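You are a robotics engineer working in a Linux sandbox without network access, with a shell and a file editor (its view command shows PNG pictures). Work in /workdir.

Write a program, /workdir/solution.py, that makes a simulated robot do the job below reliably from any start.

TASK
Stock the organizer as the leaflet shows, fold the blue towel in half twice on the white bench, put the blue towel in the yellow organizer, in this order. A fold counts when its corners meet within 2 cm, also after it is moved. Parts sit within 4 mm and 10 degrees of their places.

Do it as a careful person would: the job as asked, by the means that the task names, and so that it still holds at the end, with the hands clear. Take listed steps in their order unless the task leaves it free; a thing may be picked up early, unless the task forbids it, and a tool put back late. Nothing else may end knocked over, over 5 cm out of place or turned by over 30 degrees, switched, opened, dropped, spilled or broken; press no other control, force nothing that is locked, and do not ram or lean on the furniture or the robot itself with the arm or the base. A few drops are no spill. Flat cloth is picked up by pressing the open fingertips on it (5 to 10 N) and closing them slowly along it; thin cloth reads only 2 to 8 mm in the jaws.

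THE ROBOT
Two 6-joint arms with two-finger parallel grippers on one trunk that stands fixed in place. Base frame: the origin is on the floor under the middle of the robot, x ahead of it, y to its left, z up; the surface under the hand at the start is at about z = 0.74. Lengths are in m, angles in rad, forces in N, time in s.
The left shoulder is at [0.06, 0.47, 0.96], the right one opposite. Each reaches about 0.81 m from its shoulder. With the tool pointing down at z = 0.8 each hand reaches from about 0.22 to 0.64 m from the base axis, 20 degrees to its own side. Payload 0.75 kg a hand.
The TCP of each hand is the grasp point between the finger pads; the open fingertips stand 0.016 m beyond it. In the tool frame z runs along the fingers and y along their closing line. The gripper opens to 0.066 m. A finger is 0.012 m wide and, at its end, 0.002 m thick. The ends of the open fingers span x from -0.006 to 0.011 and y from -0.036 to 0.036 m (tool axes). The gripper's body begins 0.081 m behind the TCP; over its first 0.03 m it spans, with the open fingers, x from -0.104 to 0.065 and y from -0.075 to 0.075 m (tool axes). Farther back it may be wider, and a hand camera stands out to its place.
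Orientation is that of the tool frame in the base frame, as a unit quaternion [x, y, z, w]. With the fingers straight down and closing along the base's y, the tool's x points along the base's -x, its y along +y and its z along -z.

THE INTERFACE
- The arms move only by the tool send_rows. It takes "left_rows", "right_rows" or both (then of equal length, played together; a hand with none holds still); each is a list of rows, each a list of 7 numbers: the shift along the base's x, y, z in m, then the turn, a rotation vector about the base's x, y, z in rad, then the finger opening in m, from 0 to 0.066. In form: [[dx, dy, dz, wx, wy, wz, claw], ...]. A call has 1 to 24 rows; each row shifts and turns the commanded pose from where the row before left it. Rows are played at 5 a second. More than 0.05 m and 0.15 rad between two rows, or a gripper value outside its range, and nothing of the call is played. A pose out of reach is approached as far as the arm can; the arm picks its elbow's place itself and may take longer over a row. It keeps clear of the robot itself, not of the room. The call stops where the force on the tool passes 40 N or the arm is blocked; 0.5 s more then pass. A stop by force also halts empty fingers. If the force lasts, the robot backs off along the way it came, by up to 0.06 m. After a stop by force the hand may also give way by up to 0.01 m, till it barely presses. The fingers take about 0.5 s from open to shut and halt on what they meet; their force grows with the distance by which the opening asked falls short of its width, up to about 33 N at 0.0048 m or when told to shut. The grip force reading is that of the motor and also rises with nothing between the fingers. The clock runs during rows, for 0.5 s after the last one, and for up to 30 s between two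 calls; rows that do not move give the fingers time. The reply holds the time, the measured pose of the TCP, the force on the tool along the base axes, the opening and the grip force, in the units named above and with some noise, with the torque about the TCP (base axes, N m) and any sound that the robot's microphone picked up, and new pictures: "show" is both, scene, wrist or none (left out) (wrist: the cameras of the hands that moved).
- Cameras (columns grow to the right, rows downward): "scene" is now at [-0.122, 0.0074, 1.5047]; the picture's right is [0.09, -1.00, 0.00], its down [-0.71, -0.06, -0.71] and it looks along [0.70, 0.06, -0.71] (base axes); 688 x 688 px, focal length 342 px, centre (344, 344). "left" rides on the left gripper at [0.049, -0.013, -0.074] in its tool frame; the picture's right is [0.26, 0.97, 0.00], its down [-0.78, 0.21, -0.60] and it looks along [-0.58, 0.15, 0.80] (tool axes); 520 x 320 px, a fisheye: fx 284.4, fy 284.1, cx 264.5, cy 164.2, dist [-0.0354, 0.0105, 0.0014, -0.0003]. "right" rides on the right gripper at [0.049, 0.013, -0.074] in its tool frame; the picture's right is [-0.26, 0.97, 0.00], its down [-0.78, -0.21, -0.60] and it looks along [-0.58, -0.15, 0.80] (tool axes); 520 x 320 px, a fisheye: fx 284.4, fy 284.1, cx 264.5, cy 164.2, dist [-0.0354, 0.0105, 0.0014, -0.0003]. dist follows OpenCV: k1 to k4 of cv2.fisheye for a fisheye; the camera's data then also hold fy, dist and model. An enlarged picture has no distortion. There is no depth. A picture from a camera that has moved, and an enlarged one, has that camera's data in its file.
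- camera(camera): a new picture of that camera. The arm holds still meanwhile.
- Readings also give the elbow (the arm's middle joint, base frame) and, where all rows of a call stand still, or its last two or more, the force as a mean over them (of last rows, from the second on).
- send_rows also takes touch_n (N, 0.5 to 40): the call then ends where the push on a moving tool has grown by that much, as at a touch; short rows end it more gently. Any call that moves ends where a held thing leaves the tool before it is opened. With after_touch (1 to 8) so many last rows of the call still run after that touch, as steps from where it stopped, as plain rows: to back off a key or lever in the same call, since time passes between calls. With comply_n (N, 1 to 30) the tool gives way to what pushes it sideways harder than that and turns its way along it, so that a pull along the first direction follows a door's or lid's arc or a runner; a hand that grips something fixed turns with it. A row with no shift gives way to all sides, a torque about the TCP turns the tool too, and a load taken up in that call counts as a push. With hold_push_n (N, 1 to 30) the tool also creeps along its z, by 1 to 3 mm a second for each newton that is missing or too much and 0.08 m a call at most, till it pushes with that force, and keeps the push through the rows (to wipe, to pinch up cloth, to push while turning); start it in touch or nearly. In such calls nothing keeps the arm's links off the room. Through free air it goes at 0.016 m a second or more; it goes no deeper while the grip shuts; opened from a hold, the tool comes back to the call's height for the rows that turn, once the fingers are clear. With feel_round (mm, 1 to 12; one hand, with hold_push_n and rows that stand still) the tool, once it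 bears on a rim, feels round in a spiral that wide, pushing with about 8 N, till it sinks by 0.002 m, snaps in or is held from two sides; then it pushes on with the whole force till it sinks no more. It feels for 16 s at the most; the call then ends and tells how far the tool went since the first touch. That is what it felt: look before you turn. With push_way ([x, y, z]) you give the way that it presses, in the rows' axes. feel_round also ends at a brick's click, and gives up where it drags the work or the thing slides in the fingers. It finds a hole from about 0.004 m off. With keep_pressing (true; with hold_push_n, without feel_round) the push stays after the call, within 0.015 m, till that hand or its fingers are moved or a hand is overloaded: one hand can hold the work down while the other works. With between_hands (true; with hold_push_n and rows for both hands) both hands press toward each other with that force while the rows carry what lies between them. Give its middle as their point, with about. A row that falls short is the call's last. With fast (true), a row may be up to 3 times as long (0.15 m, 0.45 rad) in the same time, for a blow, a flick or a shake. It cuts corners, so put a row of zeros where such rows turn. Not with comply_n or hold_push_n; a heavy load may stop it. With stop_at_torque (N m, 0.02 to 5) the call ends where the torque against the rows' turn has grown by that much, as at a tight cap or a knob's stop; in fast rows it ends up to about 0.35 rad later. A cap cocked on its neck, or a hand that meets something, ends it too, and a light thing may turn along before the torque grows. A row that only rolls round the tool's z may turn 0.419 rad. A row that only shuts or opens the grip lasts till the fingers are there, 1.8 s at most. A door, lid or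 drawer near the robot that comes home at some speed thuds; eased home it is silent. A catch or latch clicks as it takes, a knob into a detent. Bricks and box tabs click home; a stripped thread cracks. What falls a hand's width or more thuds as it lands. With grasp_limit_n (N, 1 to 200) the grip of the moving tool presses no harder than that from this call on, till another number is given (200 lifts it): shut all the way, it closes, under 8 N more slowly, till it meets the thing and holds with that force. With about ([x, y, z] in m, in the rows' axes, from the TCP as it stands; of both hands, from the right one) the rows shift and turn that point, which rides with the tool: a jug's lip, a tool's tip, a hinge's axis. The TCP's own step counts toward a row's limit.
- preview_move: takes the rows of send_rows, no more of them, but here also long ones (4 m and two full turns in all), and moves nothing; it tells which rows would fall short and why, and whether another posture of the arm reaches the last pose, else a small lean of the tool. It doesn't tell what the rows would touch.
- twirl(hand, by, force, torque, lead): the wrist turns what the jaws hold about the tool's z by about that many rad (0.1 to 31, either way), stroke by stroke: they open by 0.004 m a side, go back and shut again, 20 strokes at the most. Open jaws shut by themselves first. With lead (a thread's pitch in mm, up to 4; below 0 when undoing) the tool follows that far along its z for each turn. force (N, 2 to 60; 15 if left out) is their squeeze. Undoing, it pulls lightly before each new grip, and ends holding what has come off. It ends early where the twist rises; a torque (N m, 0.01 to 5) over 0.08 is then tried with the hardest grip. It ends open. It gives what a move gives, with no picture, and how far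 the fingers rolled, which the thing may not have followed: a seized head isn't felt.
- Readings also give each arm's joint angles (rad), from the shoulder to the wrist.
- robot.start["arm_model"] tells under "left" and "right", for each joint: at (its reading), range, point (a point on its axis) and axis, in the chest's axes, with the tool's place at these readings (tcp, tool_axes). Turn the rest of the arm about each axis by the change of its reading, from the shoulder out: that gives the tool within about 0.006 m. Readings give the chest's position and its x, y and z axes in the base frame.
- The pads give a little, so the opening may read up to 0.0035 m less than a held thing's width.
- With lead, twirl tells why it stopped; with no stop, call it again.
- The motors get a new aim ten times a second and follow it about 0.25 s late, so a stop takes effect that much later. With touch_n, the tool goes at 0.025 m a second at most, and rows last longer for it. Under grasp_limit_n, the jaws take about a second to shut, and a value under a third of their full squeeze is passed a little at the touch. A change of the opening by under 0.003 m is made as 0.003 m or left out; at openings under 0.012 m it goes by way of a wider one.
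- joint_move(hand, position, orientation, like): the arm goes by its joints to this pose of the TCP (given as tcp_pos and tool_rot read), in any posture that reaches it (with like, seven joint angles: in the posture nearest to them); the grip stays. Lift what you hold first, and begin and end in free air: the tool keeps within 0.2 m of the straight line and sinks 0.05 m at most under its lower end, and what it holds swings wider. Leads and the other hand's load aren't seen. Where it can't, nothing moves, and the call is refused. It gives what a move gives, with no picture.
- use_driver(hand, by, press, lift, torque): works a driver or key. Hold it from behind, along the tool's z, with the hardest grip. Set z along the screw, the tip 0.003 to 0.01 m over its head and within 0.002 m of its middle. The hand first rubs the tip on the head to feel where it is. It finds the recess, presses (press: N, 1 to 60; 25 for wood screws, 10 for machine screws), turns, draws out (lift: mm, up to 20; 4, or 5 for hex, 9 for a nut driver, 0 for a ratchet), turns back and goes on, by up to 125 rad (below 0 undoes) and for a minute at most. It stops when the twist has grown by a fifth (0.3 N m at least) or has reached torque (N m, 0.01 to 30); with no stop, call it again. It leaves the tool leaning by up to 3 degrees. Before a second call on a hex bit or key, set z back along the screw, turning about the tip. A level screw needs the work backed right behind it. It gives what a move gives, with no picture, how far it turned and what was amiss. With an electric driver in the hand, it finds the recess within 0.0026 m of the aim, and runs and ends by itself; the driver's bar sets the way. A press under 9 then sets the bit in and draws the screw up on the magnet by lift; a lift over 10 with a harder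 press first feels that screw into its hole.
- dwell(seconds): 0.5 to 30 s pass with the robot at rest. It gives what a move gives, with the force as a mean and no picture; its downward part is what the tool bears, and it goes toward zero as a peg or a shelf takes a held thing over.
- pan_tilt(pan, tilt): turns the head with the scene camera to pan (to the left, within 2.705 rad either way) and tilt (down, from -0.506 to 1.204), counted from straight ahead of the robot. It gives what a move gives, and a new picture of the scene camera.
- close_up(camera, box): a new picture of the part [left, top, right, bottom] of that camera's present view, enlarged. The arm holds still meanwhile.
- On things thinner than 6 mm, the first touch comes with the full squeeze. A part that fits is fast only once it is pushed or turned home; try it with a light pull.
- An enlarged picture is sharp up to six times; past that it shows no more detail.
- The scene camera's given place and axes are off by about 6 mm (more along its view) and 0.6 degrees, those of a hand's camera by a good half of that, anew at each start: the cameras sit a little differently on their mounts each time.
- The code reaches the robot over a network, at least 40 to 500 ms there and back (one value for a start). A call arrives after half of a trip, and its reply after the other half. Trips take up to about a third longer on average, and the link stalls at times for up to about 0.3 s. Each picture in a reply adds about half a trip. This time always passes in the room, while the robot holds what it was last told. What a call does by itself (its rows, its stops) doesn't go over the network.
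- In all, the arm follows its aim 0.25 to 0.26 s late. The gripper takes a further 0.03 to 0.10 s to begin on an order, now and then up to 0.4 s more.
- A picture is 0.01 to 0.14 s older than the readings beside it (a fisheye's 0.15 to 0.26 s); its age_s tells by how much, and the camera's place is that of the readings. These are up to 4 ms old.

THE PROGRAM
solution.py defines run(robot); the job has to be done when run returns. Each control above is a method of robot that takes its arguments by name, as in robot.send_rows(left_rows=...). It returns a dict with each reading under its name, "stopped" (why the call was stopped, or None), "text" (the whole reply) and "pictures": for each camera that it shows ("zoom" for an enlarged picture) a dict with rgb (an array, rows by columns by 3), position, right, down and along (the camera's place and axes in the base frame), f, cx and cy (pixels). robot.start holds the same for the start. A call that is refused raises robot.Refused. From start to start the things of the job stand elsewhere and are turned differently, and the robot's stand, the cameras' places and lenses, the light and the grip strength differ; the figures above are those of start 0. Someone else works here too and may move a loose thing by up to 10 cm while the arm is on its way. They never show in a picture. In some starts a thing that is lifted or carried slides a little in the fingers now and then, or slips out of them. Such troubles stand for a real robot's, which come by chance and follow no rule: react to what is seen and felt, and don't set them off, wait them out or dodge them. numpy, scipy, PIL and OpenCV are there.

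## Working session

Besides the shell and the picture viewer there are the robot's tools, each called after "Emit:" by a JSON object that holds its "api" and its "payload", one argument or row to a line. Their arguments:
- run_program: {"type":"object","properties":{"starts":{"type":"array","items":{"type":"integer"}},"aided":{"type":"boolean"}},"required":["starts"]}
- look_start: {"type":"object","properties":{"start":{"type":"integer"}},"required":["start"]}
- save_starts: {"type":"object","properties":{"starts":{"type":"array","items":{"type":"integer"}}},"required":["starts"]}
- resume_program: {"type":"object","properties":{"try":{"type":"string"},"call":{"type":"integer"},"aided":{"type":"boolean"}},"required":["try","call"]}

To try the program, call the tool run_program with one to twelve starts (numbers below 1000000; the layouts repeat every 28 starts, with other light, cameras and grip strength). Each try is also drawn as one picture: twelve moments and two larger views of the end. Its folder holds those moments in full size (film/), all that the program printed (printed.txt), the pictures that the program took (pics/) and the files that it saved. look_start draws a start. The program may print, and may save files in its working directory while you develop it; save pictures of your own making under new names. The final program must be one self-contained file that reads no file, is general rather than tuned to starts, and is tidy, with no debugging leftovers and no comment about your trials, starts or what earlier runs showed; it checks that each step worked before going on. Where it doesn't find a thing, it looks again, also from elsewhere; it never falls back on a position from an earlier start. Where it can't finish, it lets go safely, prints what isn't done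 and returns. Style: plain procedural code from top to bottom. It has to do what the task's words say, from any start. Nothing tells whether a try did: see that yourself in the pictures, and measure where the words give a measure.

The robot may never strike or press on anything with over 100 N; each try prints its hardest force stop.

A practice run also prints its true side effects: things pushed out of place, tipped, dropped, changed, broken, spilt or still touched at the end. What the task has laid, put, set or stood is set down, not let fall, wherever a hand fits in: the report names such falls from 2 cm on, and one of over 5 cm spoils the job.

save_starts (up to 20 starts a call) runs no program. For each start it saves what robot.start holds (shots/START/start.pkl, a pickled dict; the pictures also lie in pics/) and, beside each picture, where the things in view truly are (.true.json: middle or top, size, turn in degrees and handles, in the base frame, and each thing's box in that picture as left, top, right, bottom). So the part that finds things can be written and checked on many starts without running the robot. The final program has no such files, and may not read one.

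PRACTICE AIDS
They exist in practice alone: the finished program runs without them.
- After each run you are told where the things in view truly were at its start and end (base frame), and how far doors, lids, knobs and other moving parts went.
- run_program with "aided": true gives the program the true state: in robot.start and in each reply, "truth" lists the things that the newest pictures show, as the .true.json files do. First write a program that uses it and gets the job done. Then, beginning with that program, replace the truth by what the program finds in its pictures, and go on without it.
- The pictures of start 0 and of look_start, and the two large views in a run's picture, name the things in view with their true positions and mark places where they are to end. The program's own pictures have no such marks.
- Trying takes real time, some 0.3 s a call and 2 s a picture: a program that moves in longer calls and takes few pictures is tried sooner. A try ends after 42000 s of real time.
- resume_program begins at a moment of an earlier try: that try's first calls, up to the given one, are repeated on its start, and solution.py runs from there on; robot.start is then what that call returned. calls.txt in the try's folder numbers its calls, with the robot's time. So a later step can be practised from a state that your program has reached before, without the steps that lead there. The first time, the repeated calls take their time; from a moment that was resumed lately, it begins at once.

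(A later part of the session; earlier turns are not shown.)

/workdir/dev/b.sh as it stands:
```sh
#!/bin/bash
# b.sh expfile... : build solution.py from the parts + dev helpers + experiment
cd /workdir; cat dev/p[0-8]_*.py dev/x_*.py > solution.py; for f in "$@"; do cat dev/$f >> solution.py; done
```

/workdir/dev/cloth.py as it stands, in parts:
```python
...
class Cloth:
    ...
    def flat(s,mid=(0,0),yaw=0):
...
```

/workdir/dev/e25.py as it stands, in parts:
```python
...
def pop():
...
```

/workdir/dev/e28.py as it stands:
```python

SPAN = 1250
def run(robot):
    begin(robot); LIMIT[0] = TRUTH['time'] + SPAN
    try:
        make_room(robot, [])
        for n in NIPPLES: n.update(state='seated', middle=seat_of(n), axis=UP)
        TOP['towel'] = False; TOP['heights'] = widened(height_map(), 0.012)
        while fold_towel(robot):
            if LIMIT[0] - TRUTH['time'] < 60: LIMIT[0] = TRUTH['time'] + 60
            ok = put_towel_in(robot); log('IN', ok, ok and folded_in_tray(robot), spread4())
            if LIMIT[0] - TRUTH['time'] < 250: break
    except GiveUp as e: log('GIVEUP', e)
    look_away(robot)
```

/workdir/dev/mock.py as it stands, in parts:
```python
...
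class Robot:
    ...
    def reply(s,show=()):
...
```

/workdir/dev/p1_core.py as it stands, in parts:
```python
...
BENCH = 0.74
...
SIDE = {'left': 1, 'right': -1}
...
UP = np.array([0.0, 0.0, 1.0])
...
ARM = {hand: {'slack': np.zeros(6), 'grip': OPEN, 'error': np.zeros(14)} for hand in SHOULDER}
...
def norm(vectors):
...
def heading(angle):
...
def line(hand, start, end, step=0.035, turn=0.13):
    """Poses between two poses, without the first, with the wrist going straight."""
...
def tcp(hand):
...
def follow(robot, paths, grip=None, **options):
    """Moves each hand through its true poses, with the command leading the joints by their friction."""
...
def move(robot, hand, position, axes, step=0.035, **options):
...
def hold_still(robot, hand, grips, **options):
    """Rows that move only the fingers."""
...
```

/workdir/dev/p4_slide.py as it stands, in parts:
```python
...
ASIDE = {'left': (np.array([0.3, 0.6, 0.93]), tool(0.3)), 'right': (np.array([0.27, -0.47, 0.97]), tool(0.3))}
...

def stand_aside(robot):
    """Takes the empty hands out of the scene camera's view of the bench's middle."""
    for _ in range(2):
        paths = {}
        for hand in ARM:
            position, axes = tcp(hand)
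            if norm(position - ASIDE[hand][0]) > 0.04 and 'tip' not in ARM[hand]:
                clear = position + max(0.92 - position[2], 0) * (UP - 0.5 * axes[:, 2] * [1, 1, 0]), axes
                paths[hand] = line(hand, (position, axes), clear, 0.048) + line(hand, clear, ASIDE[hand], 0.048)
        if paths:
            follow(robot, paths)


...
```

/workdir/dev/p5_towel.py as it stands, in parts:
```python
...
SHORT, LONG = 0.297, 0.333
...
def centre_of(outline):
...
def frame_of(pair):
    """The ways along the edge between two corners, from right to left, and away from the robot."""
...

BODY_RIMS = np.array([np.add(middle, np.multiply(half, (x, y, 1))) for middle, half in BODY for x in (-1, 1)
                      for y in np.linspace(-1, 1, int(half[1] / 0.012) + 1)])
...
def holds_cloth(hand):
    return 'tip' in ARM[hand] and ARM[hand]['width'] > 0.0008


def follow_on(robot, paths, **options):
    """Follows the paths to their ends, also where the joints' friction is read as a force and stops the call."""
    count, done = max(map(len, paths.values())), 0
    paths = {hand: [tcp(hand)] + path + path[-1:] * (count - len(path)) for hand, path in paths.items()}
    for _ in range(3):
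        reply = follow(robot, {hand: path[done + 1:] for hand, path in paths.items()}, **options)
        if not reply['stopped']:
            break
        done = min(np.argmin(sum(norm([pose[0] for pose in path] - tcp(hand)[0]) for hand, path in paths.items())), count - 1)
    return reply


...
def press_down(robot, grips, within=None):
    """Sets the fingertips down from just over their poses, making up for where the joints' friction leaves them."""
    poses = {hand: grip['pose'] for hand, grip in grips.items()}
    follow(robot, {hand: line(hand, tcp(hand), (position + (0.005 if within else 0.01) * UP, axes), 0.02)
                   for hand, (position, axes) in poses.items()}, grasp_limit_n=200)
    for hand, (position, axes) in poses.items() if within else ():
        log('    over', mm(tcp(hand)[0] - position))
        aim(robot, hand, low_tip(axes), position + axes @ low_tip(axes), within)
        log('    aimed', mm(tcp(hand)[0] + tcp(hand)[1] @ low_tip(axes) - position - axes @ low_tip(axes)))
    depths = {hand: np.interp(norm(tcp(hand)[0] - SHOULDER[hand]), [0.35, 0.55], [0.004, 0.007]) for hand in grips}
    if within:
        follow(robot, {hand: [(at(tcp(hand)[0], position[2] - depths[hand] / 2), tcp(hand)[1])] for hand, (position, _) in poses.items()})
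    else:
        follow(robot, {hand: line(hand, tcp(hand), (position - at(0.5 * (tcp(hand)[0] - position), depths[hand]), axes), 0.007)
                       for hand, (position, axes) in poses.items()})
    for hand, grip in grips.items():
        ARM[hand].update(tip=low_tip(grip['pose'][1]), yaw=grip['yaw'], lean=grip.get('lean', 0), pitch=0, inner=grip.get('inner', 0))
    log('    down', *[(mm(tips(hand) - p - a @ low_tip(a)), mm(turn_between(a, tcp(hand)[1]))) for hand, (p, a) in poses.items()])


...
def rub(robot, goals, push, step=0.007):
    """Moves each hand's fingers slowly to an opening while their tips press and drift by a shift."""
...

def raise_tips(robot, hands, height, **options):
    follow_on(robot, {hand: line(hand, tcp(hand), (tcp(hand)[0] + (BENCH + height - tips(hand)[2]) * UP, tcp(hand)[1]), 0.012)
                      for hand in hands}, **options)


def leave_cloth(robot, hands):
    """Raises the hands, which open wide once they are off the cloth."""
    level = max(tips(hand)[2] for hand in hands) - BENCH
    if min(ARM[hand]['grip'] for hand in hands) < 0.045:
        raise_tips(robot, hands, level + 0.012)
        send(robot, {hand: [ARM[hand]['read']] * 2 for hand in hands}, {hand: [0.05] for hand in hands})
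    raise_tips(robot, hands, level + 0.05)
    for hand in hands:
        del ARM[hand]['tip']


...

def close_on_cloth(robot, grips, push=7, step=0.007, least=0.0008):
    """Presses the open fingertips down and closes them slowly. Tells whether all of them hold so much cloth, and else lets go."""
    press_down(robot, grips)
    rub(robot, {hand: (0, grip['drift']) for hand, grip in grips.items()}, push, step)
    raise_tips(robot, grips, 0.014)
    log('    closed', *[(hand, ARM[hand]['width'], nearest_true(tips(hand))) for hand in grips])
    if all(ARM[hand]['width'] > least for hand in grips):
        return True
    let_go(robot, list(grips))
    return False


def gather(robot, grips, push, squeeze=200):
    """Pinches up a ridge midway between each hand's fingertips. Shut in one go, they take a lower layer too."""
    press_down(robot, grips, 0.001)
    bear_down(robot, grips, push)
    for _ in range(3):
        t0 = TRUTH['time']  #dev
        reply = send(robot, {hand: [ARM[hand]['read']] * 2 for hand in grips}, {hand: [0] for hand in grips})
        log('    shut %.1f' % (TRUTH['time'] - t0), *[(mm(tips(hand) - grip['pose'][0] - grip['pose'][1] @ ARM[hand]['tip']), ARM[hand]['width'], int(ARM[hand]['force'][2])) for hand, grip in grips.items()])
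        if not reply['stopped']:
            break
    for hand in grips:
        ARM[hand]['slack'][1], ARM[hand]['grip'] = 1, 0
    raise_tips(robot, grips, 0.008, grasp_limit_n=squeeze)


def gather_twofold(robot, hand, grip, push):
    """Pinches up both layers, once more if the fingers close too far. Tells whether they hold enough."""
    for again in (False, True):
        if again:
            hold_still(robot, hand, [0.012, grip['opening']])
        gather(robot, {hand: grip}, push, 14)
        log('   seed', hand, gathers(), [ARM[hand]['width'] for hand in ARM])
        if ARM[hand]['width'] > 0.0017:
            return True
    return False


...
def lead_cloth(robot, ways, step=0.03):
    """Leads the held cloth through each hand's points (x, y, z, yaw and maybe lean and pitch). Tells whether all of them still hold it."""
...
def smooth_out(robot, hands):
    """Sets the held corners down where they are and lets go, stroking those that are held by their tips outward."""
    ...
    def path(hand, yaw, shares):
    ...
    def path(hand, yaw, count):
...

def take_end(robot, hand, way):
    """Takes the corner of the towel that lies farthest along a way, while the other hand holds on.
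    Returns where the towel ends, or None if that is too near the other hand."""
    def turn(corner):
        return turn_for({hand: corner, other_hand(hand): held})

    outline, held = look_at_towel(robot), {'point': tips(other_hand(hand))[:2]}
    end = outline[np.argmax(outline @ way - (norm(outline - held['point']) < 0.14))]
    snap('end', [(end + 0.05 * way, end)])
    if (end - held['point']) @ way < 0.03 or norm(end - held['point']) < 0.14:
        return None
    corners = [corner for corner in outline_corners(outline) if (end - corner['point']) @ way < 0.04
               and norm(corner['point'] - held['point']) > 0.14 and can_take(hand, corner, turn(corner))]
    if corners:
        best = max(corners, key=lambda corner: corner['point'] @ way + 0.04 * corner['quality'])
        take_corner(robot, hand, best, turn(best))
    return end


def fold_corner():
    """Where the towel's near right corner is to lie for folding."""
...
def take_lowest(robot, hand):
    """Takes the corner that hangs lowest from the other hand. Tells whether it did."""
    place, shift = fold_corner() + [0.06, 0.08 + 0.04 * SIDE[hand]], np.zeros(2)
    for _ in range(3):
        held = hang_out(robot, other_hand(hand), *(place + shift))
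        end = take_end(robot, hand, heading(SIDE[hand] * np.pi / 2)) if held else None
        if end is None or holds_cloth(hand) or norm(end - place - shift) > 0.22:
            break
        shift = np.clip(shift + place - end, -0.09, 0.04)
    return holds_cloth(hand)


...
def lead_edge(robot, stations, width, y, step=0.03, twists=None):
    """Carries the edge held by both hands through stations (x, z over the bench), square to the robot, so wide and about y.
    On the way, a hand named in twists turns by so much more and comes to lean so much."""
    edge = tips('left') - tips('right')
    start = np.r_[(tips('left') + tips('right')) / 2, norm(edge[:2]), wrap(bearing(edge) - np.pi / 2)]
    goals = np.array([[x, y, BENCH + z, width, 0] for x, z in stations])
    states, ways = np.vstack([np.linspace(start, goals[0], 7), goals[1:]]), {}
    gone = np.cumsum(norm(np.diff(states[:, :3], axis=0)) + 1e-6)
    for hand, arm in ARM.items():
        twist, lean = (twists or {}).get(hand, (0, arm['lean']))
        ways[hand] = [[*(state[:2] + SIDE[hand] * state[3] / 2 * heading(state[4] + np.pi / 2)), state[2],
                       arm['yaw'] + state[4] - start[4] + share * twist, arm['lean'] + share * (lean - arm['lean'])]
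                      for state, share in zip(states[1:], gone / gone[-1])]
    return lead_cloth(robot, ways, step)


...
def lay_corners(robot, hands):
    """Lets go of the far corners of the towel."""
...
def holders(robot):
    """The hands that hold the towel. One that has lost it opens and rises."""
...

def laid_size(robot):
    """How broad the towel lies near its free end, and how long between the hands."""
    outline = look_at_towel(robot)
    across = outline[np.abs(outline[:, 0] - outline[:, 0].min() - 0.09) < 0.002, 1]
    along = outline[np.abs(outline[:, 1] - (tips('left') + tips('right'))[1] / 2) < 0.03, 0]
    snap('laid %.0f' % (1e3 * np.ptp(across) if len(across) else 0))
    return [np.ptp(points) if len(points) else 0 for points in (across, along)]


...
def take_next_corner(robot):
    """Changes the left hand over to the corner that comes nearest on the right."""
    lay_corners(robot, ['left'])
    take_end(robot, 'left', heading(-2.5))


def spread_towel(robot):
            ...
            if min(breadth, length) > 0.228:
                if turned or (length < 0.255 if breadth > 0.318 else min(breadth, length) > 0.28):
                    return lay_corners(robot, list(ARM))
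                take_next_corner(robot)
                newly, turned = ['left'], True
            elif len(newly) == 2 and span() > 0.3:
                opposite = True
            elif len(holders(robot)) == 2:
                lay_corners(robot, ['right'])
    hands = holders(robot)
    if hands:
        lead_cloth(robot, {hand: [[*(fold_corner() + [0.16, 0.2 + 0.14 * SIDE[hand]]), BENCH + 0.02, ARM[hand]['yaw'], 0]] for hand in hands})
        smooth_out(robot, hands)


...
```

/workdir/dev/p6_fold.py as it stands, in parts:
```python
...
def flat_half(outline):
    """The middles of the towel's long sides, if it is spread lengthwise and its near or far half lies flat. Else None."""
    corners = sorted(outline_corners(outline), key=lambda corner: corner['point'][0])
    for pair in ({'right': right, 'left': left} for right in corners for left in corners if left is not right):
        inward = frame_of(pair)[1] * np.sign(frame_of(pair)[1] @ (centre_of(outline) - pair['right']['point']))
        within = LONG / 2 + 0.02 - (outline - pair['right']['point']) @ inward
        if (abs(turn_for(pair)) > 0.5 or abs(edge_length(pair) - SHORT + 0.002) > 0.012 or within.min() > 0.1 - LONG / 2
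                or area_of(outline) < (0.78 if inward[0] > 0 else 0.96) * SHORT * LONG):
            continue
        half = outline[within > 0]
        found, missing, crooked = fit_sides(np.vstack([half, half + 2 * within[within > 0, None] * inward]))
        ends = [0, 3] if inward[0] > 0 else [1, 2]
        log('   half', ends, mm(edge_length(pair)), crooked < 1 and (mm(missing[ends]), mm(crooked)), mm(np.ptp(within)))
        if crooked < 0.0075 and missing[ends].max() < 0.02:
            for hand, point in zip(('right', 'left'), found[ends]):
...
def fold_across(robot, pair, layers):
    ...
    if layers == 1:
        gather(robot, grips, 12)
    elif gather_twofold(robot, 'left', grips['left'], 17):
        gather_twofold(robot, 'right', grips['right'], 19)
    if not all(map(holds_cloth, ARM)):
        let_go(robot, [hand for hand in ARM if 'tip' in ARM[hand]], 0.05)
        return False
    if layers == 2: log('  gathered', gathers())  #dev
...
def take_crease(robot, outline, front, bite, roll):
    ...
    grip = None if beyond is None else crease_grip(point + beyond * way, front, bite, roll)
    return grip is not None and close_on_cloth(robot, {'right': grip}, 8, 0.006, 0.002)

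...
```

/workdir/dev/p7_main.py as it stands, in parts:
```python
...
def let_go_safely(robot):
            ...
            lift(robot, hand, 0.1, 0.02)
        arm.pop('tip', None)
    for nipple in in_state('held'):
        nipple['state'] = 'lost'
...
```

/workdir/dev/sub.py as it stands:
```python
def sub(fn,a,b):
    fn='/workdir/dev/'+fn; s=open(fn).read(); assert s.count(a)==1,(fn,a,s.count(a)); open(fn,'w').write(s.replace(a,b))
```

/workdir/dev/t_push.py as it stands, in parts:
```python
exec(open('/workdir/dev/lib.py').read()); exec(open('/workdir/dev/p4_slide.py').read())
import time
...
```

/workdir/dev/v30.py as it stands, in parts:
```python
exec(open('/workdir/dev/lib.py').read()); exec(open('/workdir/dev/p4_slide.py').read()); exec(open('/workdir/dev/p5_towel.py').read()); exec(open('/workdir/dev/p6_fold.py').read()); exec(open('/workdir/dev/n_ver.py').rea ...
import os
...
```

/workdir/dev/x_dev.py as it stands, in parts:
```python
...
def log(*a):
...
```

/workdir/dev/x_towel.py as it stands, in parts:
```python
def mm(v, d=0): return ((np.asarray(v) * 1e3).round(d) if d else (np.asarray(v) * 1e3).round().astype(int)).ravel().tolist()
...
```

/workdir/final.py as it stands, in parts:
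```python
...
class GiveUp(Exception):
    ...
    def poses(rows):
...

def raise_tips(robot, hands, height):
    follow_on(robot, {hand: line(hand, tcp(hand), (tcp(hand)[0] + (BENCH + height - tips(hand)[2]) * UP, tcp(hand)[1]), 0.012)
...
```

```bash
cd /workdir; grep -n "^def resumed" -A16 dev/x_*.py | cut -d- -f3- | cut -c1-220; grep -n "^def pop" -A8 dev/x_*.py | cut -d- -f3- | cut -c1-200; grep -n "^def snap" -A16 dev/x_*.py | cut -d- -f3- | cut -c1-240; for s in 123_start4 123_start6 122_start20 122_start8 122_start6; do grep -E "turned" runs/$s/log.txt | head -1 | cut -c1-60; done; grep -h "TRIAL\|closed in\|undone" runs/*/log.txt | cut -c1-120 | head -40
```

```text
dev/x_resume.py:2:def resumed(robot, dumpfile):
    note(robot.start); note(robot.dwell(seconds=0.5))
    A,S,V=pickle.load(open('/workdir/cache/cal%d.pkl'%start_no(),'rb')); SCENE.update(S)
    for h in ARM: ARM[h]['error']=A[h]['error']; ARM[h]['fingers']=A[h]['fingers']; ARM[h]['grip']=min(ARM[h]['width'],OPEN)
    SCENE['picture']=note(robot.camera(camera='scene'))['pictures']['scene']
    D=pickle.load(open('/workdir/runs/'+dumpfile,'rb')); TOP.update(D['top']); ORGANIZER.update(D['org']); LEAFLET.update(D['leaf'])
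    WHITE.update(scene=white_of(SCENE['bench']), left=white_of(V['left']), right=white_of(V['right']))
    OFFS.append((D['tc'][0]-np.array(D['truth']['own_corners'])[0])[:2]); TOWEL['middle']=D['tc'].mean(0)[:2]
    for n in NIPPLES: n.update(state='seated', middle=seat_of(n), axis=UP)
    TOP['towel'] = False; TOP['heights'] = widened(height_map(), 0.012)
def peek(robot, tag, hands=(), half=0.2, at_=None):
    p = np.mean([tcp(h)[0] for h in hands], 0) - [0, 0, 0.03] if at_ is None else at_
    dump(scene_zoom(robot, p, half), tag + '_s')
    for h in hands: dump(hand_view(robot, h), tag + '_' + h[0])
    log('  ', tag, mm(tc()) if 'blue towel' in TRUTH else '', [ARM[h]['width'] for h in hands], true_gaps())
def tell(robot, corner, tag, hands):
    def rel(p): return str(mm((p[:2] - corner[:2]) @ rot_z(corner[2])[:2, :2]) + mm(p[2] - BENCH)).replace(' ', '')
dev/x_par.py:3:def pop():
    Q = json.load(open('/workdir/dev/queue.json'))
    if 'mock' not in os.getcwd(): json.dump(Q[1:], open('/workdir/dev/queue.json', 'w'))
    return Q[int(os.environ.get('V', 0))]
def show(robot, tag):
    outline = look_at_towel(robot); snap(tag); log(tag, spread4(), true_gaps(), box_of(outline)); return outline
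dev/x_towel.py:16:def snap(tag,arrows=(),mid=(0.52,0.2),half=0.33):
    cam=TOWEL['camera']; g=level_grid(mid,half,0.001,0.743); im=sample(cam,g)[::-1,::-1,::-1].copy()
    px=lambda q:(int((mid[1]+half-q[1])*1e3),int((mid[0]+half-q[0])*1e3)); T=TRUTH.get('blue towel')
    for k,p in enumerate(tc() if T else []):
        u=px(on_level(cam['pos'],unit(p-cam['pos']),0.743))
        cv2.circle(im,u,3,(0,0,255),1); cv2.putText(im,'%d:%d'%(k,round((p[2]-0.74)*1e3)),(u[0]+5,u[1]),0,0.7,(0,0,255),2)
    for a,b in arrows: cv2.arrowedLine(im,px(a),px(b),(0,160,0),2,tipLength=0.08)
    cv2.putText(im,'s%d.%d %s'%(start_no(),SHOT[0],tag),(5,36),0,1.2,(0,100,0),3)
    cv2.imwrite('top%02d.png'%SHOT[0],im); dump(cam,tag,'top%02d.pkl'%SHOT[0]); SHOT[0]+=1
    log('TOP',SHOT[0]-1,tag,T and T['lies_open'],T and mm(tc()))
def dump(cam,tag,fn=None,**more):
    if fn is None: fn='w%03d_%s.pkl'%(KEPT[0],tag); KEPT[0]+=1
    T=TRUTH.get('blue towel')
    pickle.dump(dict(more,arm={h:{k:v for k,v in ARM[h].items() if k in ('tip','yaw','lean','pitch','inner','grip','slack')} for h in ARM},cam=cam,tag=tag,truth=T,tc=T and tc(),top={k:v for k,v in TOP.items() if k not in ("towel","heights")
def wide(robot, tag, z=0.9):
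    cam = scene_zoom(robot, at(fold_corner() + [0.07, 0.16], z), 0.25); dump(cam, tag); log('  ', tag, mm(tc()) if 'blue towel' in TRUTH else '', [ARM[h]['width'] for h in ARM], true_gaps())
345 TOP 10 turned 0.51 [538, 165, 747, 246, 163, 743, 242, 1
213 TOP 6 turned 0.51 [634, 165, 743, 343, 183, 741, 338, 17
170 TOP 5 turned 0.5 [584, 140, 750, 295, 155, 742, 289, 149
218 TOP 5 turned 0.51 [533, 178, 745, 241, 165, 741, 238, 15
230 TOP 6 turned 0.52 [629, 173, 745, 339, 180, 742, 339, 17
144 TRIAL 0.01 0.052 12 c0[1,1,-1] c1[-1,-2,-1]
174 TRIAL 0.01 0.042 14 c0[-3,-4,5] c1[-4,-3,-1]
207 TRIAL 0.006 0.034 14 c0[0,1,-1] c1[-1,-1,4]
213 TRIAL A 1-2[-6,13,9] 0-3[2,7,8] c0[0,-4,7] c2[6,0,-1]
243 TRIAL B 1-2[-11,9,7] 0-3[2,7,8] c0[-1,-4,7] c2[10,2,-1]
267 TRIAL O 1-2[-3,17,7] 0-3[2,7,8] c0[-1,-3,7] c2[0,0,-1]
211 TRIAL A 1-2[-5,14,9] 0-3[2,6,7] c0[-2,-4,6] c2[5,-2,-1]
195 TRIAL 13 0.1 0.25 0.05 0 low 294 top 293 near[-2,1,1] far[-3,4,1]
201    closed in 1.9 0.0032 19 low 242 top 238 near[-1,1,2] far[-5,4,1]
205 TRIAL 28 0.1 0.25 0.05 0.016 low 285 top 285 near[-3,-1,2] far[-3,4,1]
218    closed in 3.5 0.0036 22 low 244 top 244 near[-9,0,0] far[-9,5,1]
223 TRIAL 28 0.008 0.25 0.05 -0.016 low 273 top 279 near[-7,-2,1] far[-1,3,1]
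235    closed in 1.9 0.0286 3 low 250 top 254 near[-4,1,2] far[0,2,1]
240 TRIAL 6 0.1 0.25 0.05 0.033 low 277 top 281 near[-4,0,2] far[0,2,1]
251    closed in 2.1 0.0022 12 low 247 top 233 near[4,4,0] far[-10,3,1]
256 TRIAL 13 0.1 0 0.066 -0.033 low 261 top 260 near[5,5,0] far[3,1,2]
266    closed in 2.7 0.0046 15 low 212 top 199 near[15,8,0] far[2,2,2]
284    undone [272, 183, 741, 529, 186, 751, 549, 178, 741, 269, 173, 741] [] 3-0[-3,-10,0] 1-2[-20,8,10]
284   undone low 280 top 257 near[3,10,0] far[-20,8,10]
304    undone [256, 174, 742, 517, 199, 750, 539, 194, 742, 261, 169, 741] [] 1-2[-22,5,8] 0-3[-5,5,1]
304   undone low 279 top 262 near[-5,5,1] far[-22,5,8]
200    undone [574, 147, 744, 571, 146, 741, 255, 153, 741, 258, 156, 743] [] 0-1[3,1,3] 3-2[3,3,2]
200   undone low 316 top 316 near[3,3,2] far[3,1,3]
216    undone [570, 150, 744, 567, 148, 741, 269, 165, 741, 271, 167, 743] [] 0-1[3,2,3] 3-2[2,2,2]
216   undone low 298 top 299 near[2,2,2] far[3,2,3]
776    undone [246, 169, 741, 529, 179, 746, 528, 180, 747, 251, 173, 741] [] 3-0[5,4,0] 2-1[-1,1,1]
776   undone low 277 top 283 near[-5,-4,0] far[1,-1,-1]
794    undone [247, 176, 741, 523, 191, 744, 525, 189, 745, 253, 178, 741] [] 3-0[6,2,0] 2-1[2,-2,1]
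794   undone low 272 top 276 near[-6,-2,0] far[-2,2,-1]
692    undone [251, 173, 742, 533, 171, 744, 528, 174, 741, 251, 168, 741] [] 1-2[5,-3,3] 0-3[0,5,1]
692   undone low 277 top 282 near[0,5,1] far[5,-3,3]
858    undone [619, 164, 751, 632, 154, 741, 309, 131, 741, 317, 132, 752] [] 0-1[-13,10,10] 3-2[8,1,11]
858   undone low 323 top 303 near[8,1,11] far[-13,10,10]
239    undone [570, 160, 742, 293, 171, 742, 286, 167, 741, 570, 156, 741] [] 1-2[7,4,1] 0-3[0,4,1]
239   undone low 284 top 277 near[7,4,1] far[0,4,1]
590    undone [282, 160, 741, 570, 153, 741, 556, 166, 747, 298, 169, 742] [] 3-0[16,9,1] 2-1[-14,13,6]
590   undone low 288 top 258 near[16,9,1] far[-14,13,6]
605    undone [292, 170, 741, 570, 160, 741, 560, 170, 745, 304, 176, 742] [] 3-0[12,6,1] 2-1[-10,10,4]
605   undone low 278 top 256 near[12,6,1] far[-10,10,4]
```

```bash
cd /workdir; python3 dev/tops.py 123 300 6 1:6-7 1:10-11 8:3-4 9:21-22 11:26-27 11:32-33 13:9-10 13:26-27 15:15-16 26:28-29 24:24-25 15:45-46; for s in 1 4 6 8 9 11 13 15 20 21 24 26; do grep -E "half|FOLD1|LOOK" runs/123_start$s/log.txt | grep -B2 FOLD1 | grep -v "^--" | cut -d' ' -f2- | tr -s ' ' | paste - - - | sed "s/^/$s /" | cut -c1-150; done
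```

```text
1 LOOK area 0.86	 half [0, 3] [290] ([8, 1], [3]) [307]	FOLD1 2-1[-3,3,0] 0-3[-18,9,8] False
1 LOOK area 0.97	 half [0, 3] [292] ([2, 17], [5]) [345]	FOLD1 3-0[16,-14,11] 2-1[2,1,8] True
1 LOOK area 0.97	 half [0, 3] [293] ([1, 5], [3]) [335]	FOLD1 1-2[-3,-4,7] 0-3[1,-1,1] True
4 LOOK area 0.99	 half [0, 3] [294] ([1, 4], [1]) [340]	FOLD1 1-2[-6,4,1] 0-3[0,4,2] True
4 LOOK area 0.99	 half [0, 3] [293] ([3, 3], [1]) [341]	FOLD1 3-0[-3,8,0] 2-1[-4,8,3] True
4 LOOK area 0.92	 half [0, 3] [289] ([4, 2], [2]) [333]	FOLD1 3-0[-1,0,2] 2-1[0,-2,9] True
4 LOOK area 0.81	 half [0, 3] [293] ([2, 1], [4]) [285]	FOLD1 3-0[-2,2,1] 2-1[-6,9,5] True
6 LOOK area 0.98	 half [0, 3] [291] ([2, 3], [3]) [339]	FOLD1 2-1[11,-3,0] 0-3[-5,5,2] True
8 LOOK area 0.95	 half [0, 3] [291] ([2, 5], [4]) [332]	FOLD1 3-0[-21,-16,2] 1-2[-4,16,2] False
8 LOOK area 0.98	 half [0, 3] [291] ([1, 5], [2]) [338]	FOLD1 3-0[-3,-7,2] 2-1[-1,-5,2] True
8 LOOK area 0.82	 half [0, 3] [292] ([8, 6], [6]) [334]	FOLD1 3-0[-1,-3,9] 2-1[2,2,3] True
9 LOOK area 0.97	 half [0, 3] [286] ([6, 3], [4]) [335]	FOLD1 1-2[-1,8,5] 0-3[-1,4,1] True
9  half [0, 3] [295] ([8, 21], [10]) [348]	 half [1, 2] [286] ([6, 5], [3]) [338]	FOLD1 1-2[1,-23,13] 0-3[27,-24,1] False
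9 LOOK area 0.98	 half [0, 3] [287] ([4, 2], [5]) [346]	FOLD1 2-1[6,-8,0] 0-3[-4,11,1] True
11 LOOK area 0.98	 half [0, 3] [288] ([1, 7], [3]) [337]	FOLD1 2-1[4,6,0] 0-3[-5,-1,4] True
11 LOOK area 0.97	 half [0, 3] [293] ([4, 8], [3]) [341]	FOLD1 3-0[0,-5,13] 2-1[2,-2,0] False
11 LOOK area 0.99	 half [0, 3] [292] ([3, 7], [1]) [341]	FOLD1 3-0[-3,-7,11] 1-2[-12,17,3] False
13 LOOK area 0.98	 half [1, 2] [289] ([4, 4], [3]) [339]	FOLD1 3-0[-28,-32,11] 2-1[4,-27,0] False
13 LOOK area 0.81	 half [0, 3] [291] ([3, 3], [4]) [292]	FOLD1 3-0[-2,-8,0] 2-1[8,-14,2] False
15 LOOK area 0.98	 half [1, 2] [289] ([4, 6], [4]) [340]	FOLD1 1-2[5,14,19] 0-3[-2,2,3] True
15 LOOK area 0.95	 half [0, 3] [289] ([5, 3], [7]) [344]	FOLD1 3-0[-7,10,0] 2-1[2,8,1] True
15 LOOK area 0.98	 half [0, 3] [289] ([5, 15], [3]) [339]	FOLD1 3-0[3,-6,15] 2-1[-3,-2,3] True
20 LOOK area 0.99	 half [0, 3] [292] ([1, 3], [2]) [339]	FOLD1 1-2[-2,-1,1] 0-3[-5,-4,7] True
21 LOOK area 0.85	 half [0, 3] [287] ([3, 2], [5]) [310]	FOLD1 3-0[-6,-5,0] 2-1[-1,-8,3] True
21 LOOK area 0.99	 half [0, 3] [292] ([3, 2], [2]) [342]	FOLD1 3-0[-4,0,2] 2-1[-4,2,2] True
24 LOOK area 0.97	 half [0, 3] [288] ([3, 2], [2]) [339]	FOLD1 2-1[6,5,0] 0-3[0,-2,2] True
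24 LOOK area 0.83	 half [0, 3] [285] ([12, 3], [3]) [296]	FOLD1 3-0[-8,-3,2] 2-1[-12,1,11] True
26 LOOK area 0.98	 half [0, 3] [293] ([2, 3], [2]) [343]	FOLD1 1-2[-6,10,2] 0-3[-2,7,5] True
26 LOOK area 0.99	 half [0, 3] [292] ([2, 2], [2]) [339]	FOLD1 1-2[-10,-3,1] 0-3[-3,-2,1] True
26 LOOK area 0.82	 half [0, 3] [296] ([3, 3], [6]) [311]	FOLD1 3-0[-15,23,0] 2-1[13,23,4] False
26 LOOK area 0.94	 half [0, 3] [290] ([6, 0], [2]) [343]	FOLD1 1-2[-5,-4,1] 0-3[-5,4,6] True
```

View /workdir/view/a.png

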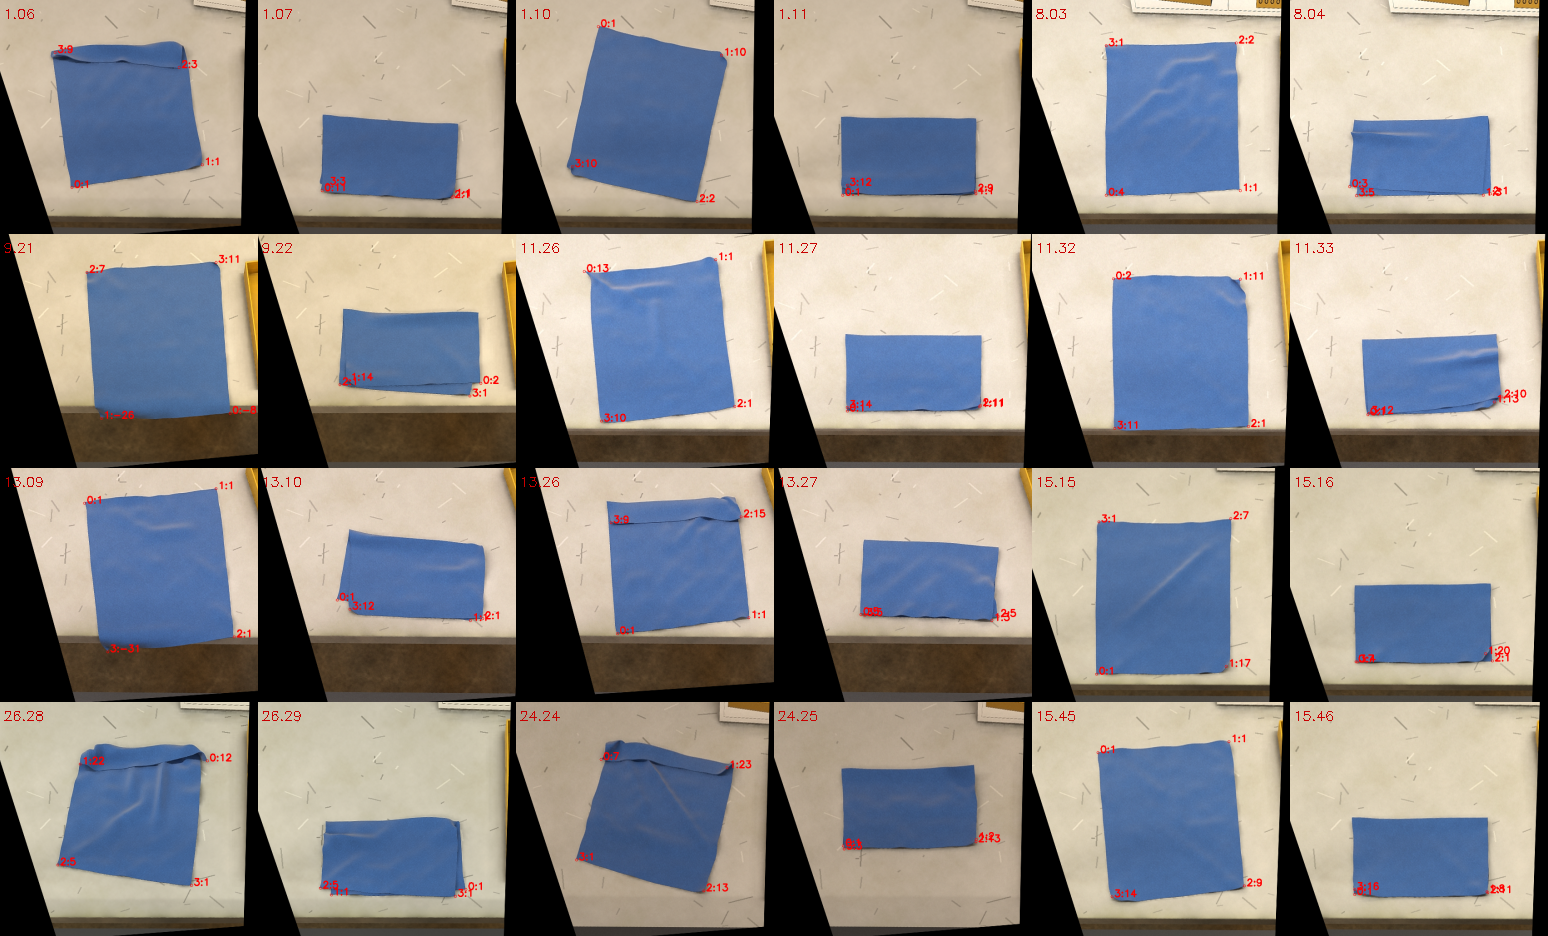

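```bash
cd /workdir; python3 dev/tops.py 123 260 7 20:14-41; for r in 118 119 120 121 122 123; do for f in runs/${r}_start*/log.txt; do grep -E " half |FOLD1" $f | grep -B1 FOLD1 | grep -v "^--" | paste - - | grep "half \[1, 2\]" | tr -s ' ' | cut -c1-130; done; done
```

```text
773 half [1, 2] [288] ([6, 9], [6]) [346]	812 FOLD1 3-0[1,3,1] 2-1[-2,6,1] True
648 half [1, 2] [292] ([4, 5], [2]) [342]	690 FOLD1 1-2[9,-33,13] 0-3[31,-20,9] False
946 half [1, 2] [286] ([3, 1], [3]) [341]	991 FOLD1 2-1[15,-11,6] 0-3[2,19,2] False
369 half [1, 2] [289] ([4, 4], [3]) [339]	416 FOLD1 3-0[-28,-32,11] 2-1[4,-27,0] False
441 half [1, 2] [289] ([4, 6], [4]) [340]	482 FOLD1 1-2[5,14,19] 0-3[-2,2,3] True
662 half [1, 2] [286] ([6, 5], [3]) [338]	700 FOLD1 1-2[1,-23,13] 0-3[27,-24,1] Falsegrep: runs/120_start*/log.txt: No such file or directory
grep: runs/121_start*/log.txt: No such file or directory
```

View /workdir/view/a.png

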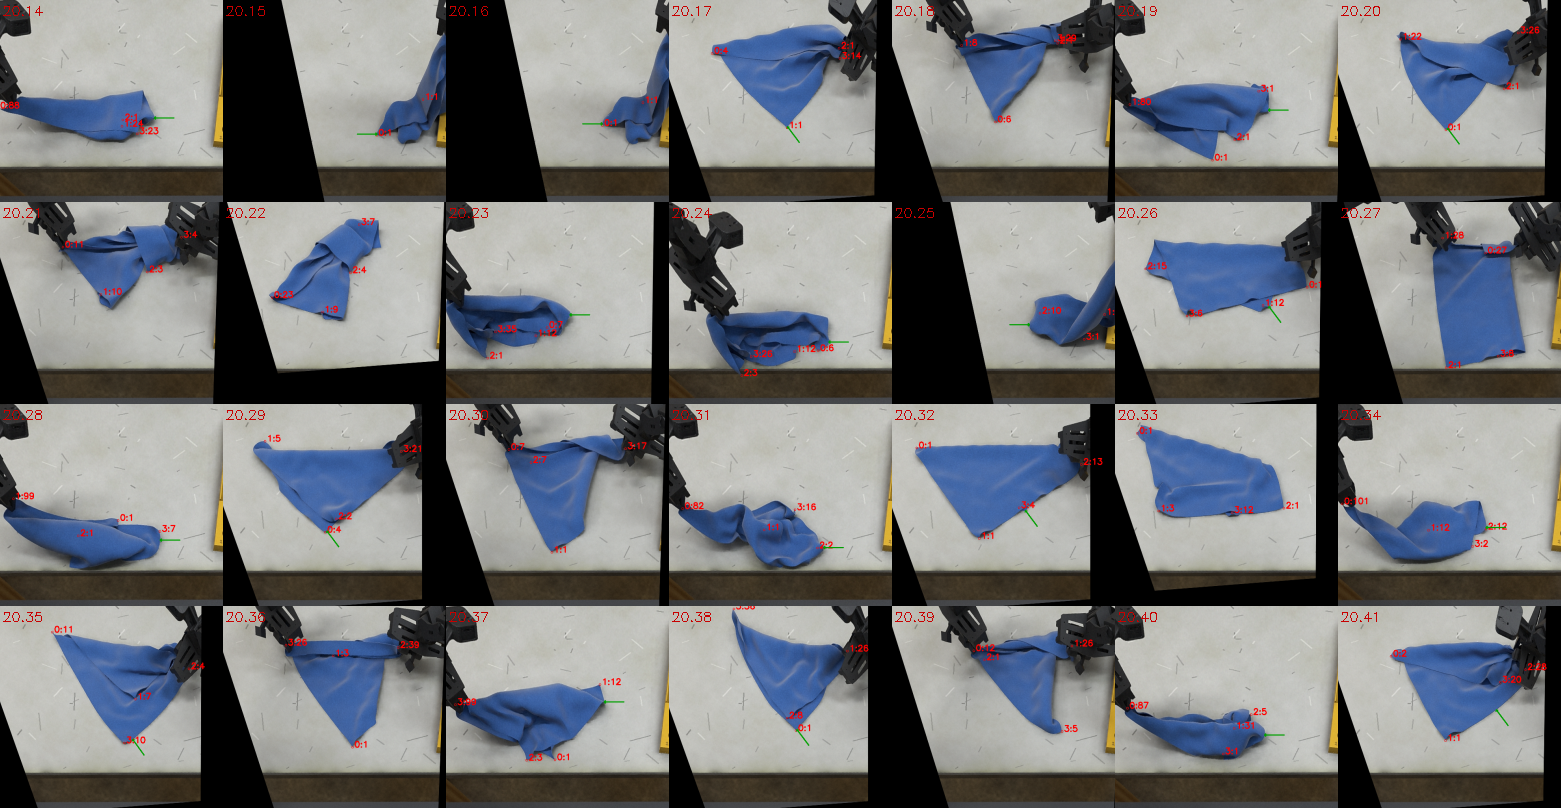

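```bash
cd /workdir; cat > dev/cr.py <<'E'
import sys,glob,re
for r in sys.argv[1:]:
  for d in sorted(glob.glob(f'/workdir/runs/{r}_start*'),key=lambda s:int(s.split('start')[-1])):
    try: L=open(d+'/log.txt').read().split('\n')
    except: continue
    row=None
    for l in L:
        w=l.split()
        if len(w)<2: continue
        if w[1]=='FOLD2' and w[-1]=='True': row=[f"{r}s{d.split('start')[-1]}@{w[0]}",'F'+w[3]]
        elif row is None: continue
        elif w[1]=='crease': row.append('|')
        elif w[1]=='rubbed': row.append('r%.1f'%(1e3*float(w[-1][:-1])))
        elif w[1]=='closed': row.append('c%.1f'%(1e3*float(w[3][:-1])))
        elif w[1] in('T1','T3'): row.append(w[1]+':%.1f'%(1e3*float(re.search(r'\] \[([\d.]+)\]',l).group(1))))
        elif w[1]=='IN': print(*row,*w[1:]); row=None
E
python3 dev/cr.py 116 117 118 119 122 123
```

```text
117s11@358 F14 | r8.4 c6.8 T1:6.8 T3:2.7 IN True False MAX 67
117s15@312 F11 | r3.7 c3.7 T1:3.7 T3:3.7 IN True False MAX 29
117s17@444 F12 | r3.5 c3.2 T1:3.2 T3:2.0 IN True True MAX 13
117s17@840 F16 | r6.7 c6.4 T1:6.1 T3:4.6 IN True True MAX 6
117s22@368 F12 | r2.2 c2.2 T1:2.1 T3:1.9 IN True True MAX 14
117s22@813 F7 | r4.5 c4.2 T1:4.2 T3:4.0 IN True True MAX 8
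117s25@288 F20 | r8.4 c6.7 T1:6.6 T3:6.1 IN True True MAX 15
117s25@838 F18 | r4.6 c4.0 T1:4.0 T3:2.9 IN True True MAX 11
118s10@298 F14 | r6.0 c3.1 T1:2.9 T3:1.9 IN True True MAX 13
118s12@742 F11 | r3.4 c3.4 T1:3.4 T3:3.2 IN True True MAX 9
118s18@655 F13 | r4.3 c4.3 T1:4.3 T3:4.0 IN True True MAX 12
118s27@918 F16 | r4.6 c4.6 T1:4.6 T3:4.2 IN True True MAX 16
119s0@456 F8 | r4.0 c3.7 T1:3.7 T3:3.5 IN True True MAX 7
119s9@874 F14 | r4.4 c3.6 T1:3.6 T3:3.5 IN True True MAX 13
119s13@580 F13 | r5.0 c4.6 T1:4.6 T3:4.3 IN True True MAX 14
122s1@365 F12 | r7.6 c5.3 T1:4.9 T3:3.4 IN True True MAX 26
122s1@979 F12 | r4.6 c3.8 T1:3.8 T3:3.4 IN True True MAX 12
122s4@300 F9 | r3.7 c3.7 T1:3.7 T3:3.6 IN True True MAX 7
122s6@288 F13 | r6.1 c4.4 T1:4.2 T3:3.6 | | | | | | | IN False False MAX 71
122s8@267 F12 | r4.2 c4.2 T1:4.2 T3:3.9 IN True True MAX 9
122s8@738 F20 | r4.2 c4.2 T1:4.2 T3:3.9 IN True True MAX 18
122s13@1051 F18 | r6.2 c5.9 T1:5.9 T3:4.6 IN True True MAX 15
122s15@531 F11 | r4.4 c4.1 T1:4.1 T3:3.7 IN True True MAX 11
122s24@410 F44 | r7.8 c6.6 T1:6.4 T3:5.0 IN True True MAX 14
122s24@1102 F53 | r3.4 c3.4 T1:3.4 T3:3.4 IN True True MAX 40
123s1@436 F11 | r4.6 c4.2 T1:4.2 T3:3.8 IN True True MAX 14
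123s4@1238 F15 | r4.0 c3.8 T1:3.7 T3:3.5 IN True True MAX 14
123s8@1083 F11 | r8.1 c4.7 T1:3.1 T3:2.3 IN True False MAX 60
123s9@442 F17 | r4.0 c3.1 T1:3.1 T3:2.9 IN True True MAX 17
123s11@456 F13 | r4.6 c4.6 T1:4.6 T3:4.2 IN True True MAX 12
123s15@552 F27 | r6.5 c0.0 | r1.7 c1.7 | r6.1 c0.0 | r0.0 c0.0 | r6.5 c2.4 T1:2.4 T3:1.7 IN True False MAX 28
123s21@914 F12 | r6.2 c4.2 T1:4.0 T3:2.4 IN True True MAX 13
123s26@659 F20 | r7.4 c5.3 T1:5.3 T3:4.7 IN True True MAX 17
```

```bash
cd /workdir/dev; cp p5_towel.py old_p5_123.py; cp p6_fold.py old_p6_123.py; python3 - <<'E'
from sub import sub
f='p5_towel.py'
sub(f, """for hand, (position, axes) in poses.items()}, grasp_limit_n=200)""", """for hand, (position, axes) in poses.items()})""")
sub(f, "def raise_tips(robot, hands, height, **options):", "def raise_tips(robot, hands, height):")
sub(f, "                      for hand in hands}, **options)\n\n\ndef leave_cloth", "                      for hand in hands})\n\n\ndef leave_cloth")
sub(f, "def gather(robot, grips, push, squeeze=200):", "def gather(robot, grips, push, shut=0):")
sub(f, "{hand: [0] for hand in grips})\n        log('    shut", "{hand: [shut] for hand in grips})\n        log('    shut")
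sub(f, """ARM[hand]['grip'] = 1, 0
    raise_tips(robot, grips, 0.008, grasp_limit_n=squeeze)""", """ARM[hand]['grip'] = 1, shut
    raise_tips(robot, grips, 0.008)""")
sub(f, """            hold_still(robot, hand, [0.012, grip['opening']])
        gather(robot, {hand: grip}, push, 14)""", """            hold_still(robot, hand, [0.012, 0.038])
        gather(robot, {hand: grip}, push, GENTLY)""")
sub(f, "if ARM[hand]['width'] > 0.0017:", "if ARM[hand]['width'] > GENTLY + 0.001:")
sub(f, "return 'tip' in ARM[hand] and ARM[hand]['width'] > 0.0008", "return 'tip' in ARM[hand] and ARM[hand]['width'] > max(0.0008, ARM[hand]['grip'] + 0.0002)")
sub(f, '''def close_on_cloth(robot, grips, push=7, step=0.007, least=0.0008):
    """Presses the open fingertips down and closes them slowly. Tells whether all of them hold so much cloth, and else lets go."""''',
'''def close_on_cloth(robot, grips, push=7, step=0.007, shut=0):
    """Presses the open fingertips down and closes them slowly. Tells whether all of them hold cloth, and else lets go."""''')
sub(f, "rub(robot, {hand: (0, grip['drift'])", "rub(robot, {hand: (shut, grip['drift'])")
sub(f, "ARM[hand]['width'] > least for hand", "ARM[hand]['width'] > shut + 0.0008 for hand")
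sub(f, "BODY_RIMS = np.array(", "GENTLY = 0.0018    # the opening asked for on several layers, which the full squeeze would press out of the fingers\nBODY_RIMS = np.array(")
sub(f, '''also where the joints' friction is read as a force and stops the call."""''', '''also where the joints' friction is read as a force or the arms stand in each other's way."""''')
sub(f, """        if not reply['stopped']:
            break
        done = min(np.argmin(sum(""", """        if not reply['stopped']:
            if max(norm(path[-1][0] - tcp(hand)[0]) for hand, path in paths.items()) < 0.05:
                break
            part_arms(robot)
        done = min(np.argmin(sum(""")
sub(f, "def take_end(robot, hand, way):", "def take_end(robot, hand, way, beyond=0):")
sub(f, '''that lies farthest along a way, while the other hand holds on.''', '''that lies farthest along a way, looking only so far beyond the other hand, which holds on.''')
sub(f, "(norm(outline - held['point']) < 0.14))]", "(norm(outline - held['point']) < beyond))]")
sub(f, "take_end(robot, 'left', heading(-2.5))", "take_end(robot, 'left', heading(-2.5), 0.14)")
sub(f, "shift = np.clip(shift + place - end, -0.09, 0.04)", "shift = np.clip(shift + place - end, [-0.05, -0.09], 0.04)")
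sub(f, '''                lay_corners(robot, ['right'])
    hands = holders(robot)
    if hands:
        lead_cloth(robot, {hand: [[*(fold_corner() + [0.16, 0.2 + 0.14 * SIDE[hand]]), BENCH + 0.02, ARM[hand]['yaw'], 0]] for hand in hands})
        smooth_out(robot, hands)
''', '''                lay_corners(robot, ['right'])
    set_towel_down(robot)
''')
sub(f, '''def laid_size(robot):''', '''def set_towel_down(robot):
    """Sets the towel down well within the bench, if a hand holds it."""
    hands = holders(robot)
    if hands:
        lead_cloth(robot, {hand: [[*(fold_corner() + [0.16, 0.2 + 0.14 * SIDE[hand]]), BENCH + 0.02, ARM[hand]['yaw'], 0]] for hand in hands})
        smooth_out(robot, hands)


def laid_size(robot):''')
f='p4_slide.py'
sub(f, '''def stand_aside(robot):
    """Takes the empty hands out of the scene camera's view of the bench's middle."""
    for _ in range(2):
        paths = {}
        for hand in ARM:
            position, axes = tcp(hand)
            if norm(position - ASIDE[hand][0]) > 0.04 and 'tip' not in ARM[hand]:
                clear = position + max(0.92 - position[2], 0) * (UP - 0.5 * axes[:, 2] * [1, 1, 0]), axes
                paths[hand] = line(hand, (position, axes), clear, 0.048) + line(hand, clear, ASIDE[hand], 0.048)
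        if paths:
            follow(robot, paths)
''', '''def part_arms(robot):
    """Frees arms that stand in each other's way: the left hand draws back to its side, and the higher hand rises."""
    higher = max(ARM, key=lambda hand: tcp(hand)[0][2])
    log('   BLOCKED', *[mm(tcp(hand)[0]) for hand in ARM])
    for hand, shift in (('left', [0, 0.07, 0]), (higher, 0.05 * UP)):
        move(robot, hand, tcp(hand)[0] + shift, tcp(hand)[1])


def stand_aside(robot):
    """Takes the empty hands out of the scene camera's view of the bench's middle."""
    for attempt in range(4):
        hands, paths = [hand for hand in ARM if norm(tcp(hand)[0] - ASIDE[hand][0]) > 0.04 and 'tip' not in ARM[hand]], {}
        if not hands:
            return
        if attempt > 1:
            part_arms(robot)
        for hand in hands:
            position, axes = tcp(hand)
            clear = position + max(0.92 - position[2], 0) * (UP - 0.5 * axes[:, 2] * [1, 1, 0]), axes
            paths[hand] = line(hand, (position, axes), clear, 0.048) + line(hand, clear, ASIDE[hand], 0.048)
        follow(robot, paths)
''')
f='p6_fold.py'
sub(f, '''and its near or far half lies flat.''', '''and its near half lies flat.''')
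sub(f, '''        inward = frame_of(pair)[1] * np.sign(frame_of(pair)[1] @ (centre_of(outline) - pair['right']['point']))
''', '''        inward = frame_of(pair)[1]
''')
sub(f, "(0.78 if inward[0] > 0 else 0.96) * SHORT * LONG", "0.78 * SHORT * LONG")
sub(f, "        ends = [0, 3] if inward[0] > 0 else [1, 2]\n", "        ends = [0, 3]\n")
sub(f, '''        gather(robot, grips, 12)
    elif gather_twofold(robot, 'left', grips['left'], 17):
        gather_twofold(robot, 'right', grips['right'], 19)
    if not all(map(holds_cloth, ARM)):
''', '''        gather(robot, grips, 12)
        held = all(map(holds_cloth, ARM))
    else:
        held = gather_twofold(robot, 'left', grips['left'], 19) and gather_twofold(robot, 'right', grips['right'], 19)
    if not held:
''')
f='p7_main.py'
sub(f, '''    for hand, arm in ARM.items():
        if arm['grip'] == 0''', '''    set_towel_down(robot)
    for hand, arm in ARM.items():
        if arm['grip'] == 0''')
sub(f, "        arm.pop('tip', None)\n", "")
E
grep -n "'tip'" p[1-4]_*.py; grep -n "^def line" -A16 p1_core.py; grep -n "W'" mock.py | cut -c1-220
```

```text
p4_slide.py:34:        hands, paths = [hand for hand in ARM if norm(tcp(hand)[0] - ASIDE[hand][0]) > 0.04 and 'tip' not in ARM[hand]], {}
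81:def line(hand, start, end, step=0.035, turn=0.13):
82-    """Poses between two poses, without the first, with the wrist going straight."""
83-    wrist, swing = start[0] - HAND * start[1][:, 2], yaw_of(hand, end) - yaw_of(hand, start)
84-    shift, lean = end[0] - HAND * end[1][:, 2] - wrist, turn_between(start[1], rot_z(-swing) @ end[1])
85-    count = max(1, int(np.ceil(max(norm(end[0] - start[0]) / step, np.hypot(swing, norm(lean)) / turn))))
86-    shares = np.arange(1, count + 1) / count
87-    turned = rot_z(swing * shares) @ rot(np.outer(shares, lean)) @ start[1]
88-    return list(zip(wrist + np.outer(shares, shift) + HAND * turned[..., 2], turned))
89-
90-
91-# ---------------------------------------------------------------- the arm's model
92-
93-def forward(hand, q):
94-    upper = rot_z(q[0]) @ rot_y(q[1])
95-    fore = upper @ rot_y(q[2])
96-    axes = fore @ rot_z(q[3]) @ rot_y(q[4]) @ rot_z(q[5])
97-    return SHOULDER[hand] + upper @ [0.0595, 0, 0.3] + FOREARM * fore[:, 2] + HAND * axes[:, 2], axes
16:        for h,(p,R,g) in s.P.items(): r.update({h+'_tcp_pos':list(p),h+'_tool_rot':list(R.as_quat()),h+'_grip_width':max(g,float(os.environ.get('W',0.002)))})
```

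```bash
cd /workdir/dev; python3 - <<'E'
from sub import sub
sub('p6_fold.py', "8, 0.006, 0.002)", "8, 0.006, GENTLY)")
E
cd ..; dev/b.sh t27.py; E=0.245 S=0 W=0.004 timeout 170 python3 dev/mock.py 0 2>&1 | tail -3; grep -E "OUT OF|PATHGAP|BLOCKED|FOLDED|PUT|STILL|WHEEL" /tmp/mock/999_start0/log.txt | cut -c1-150; dev/b.sh e28.py; sed -i 's/^SPAN = 1250/SPAN = 1100/' solution.py
```

```text
    take_end(robot, 'left', heading(-2.5), 0.14)
    ~~~~~~~~^^^^^^^^^^^^^^^^^^^^^^^^^^^^^^^^^^^^
TypeError: run.<locals>.te() takes 3 positional arguments but 4 were given
```

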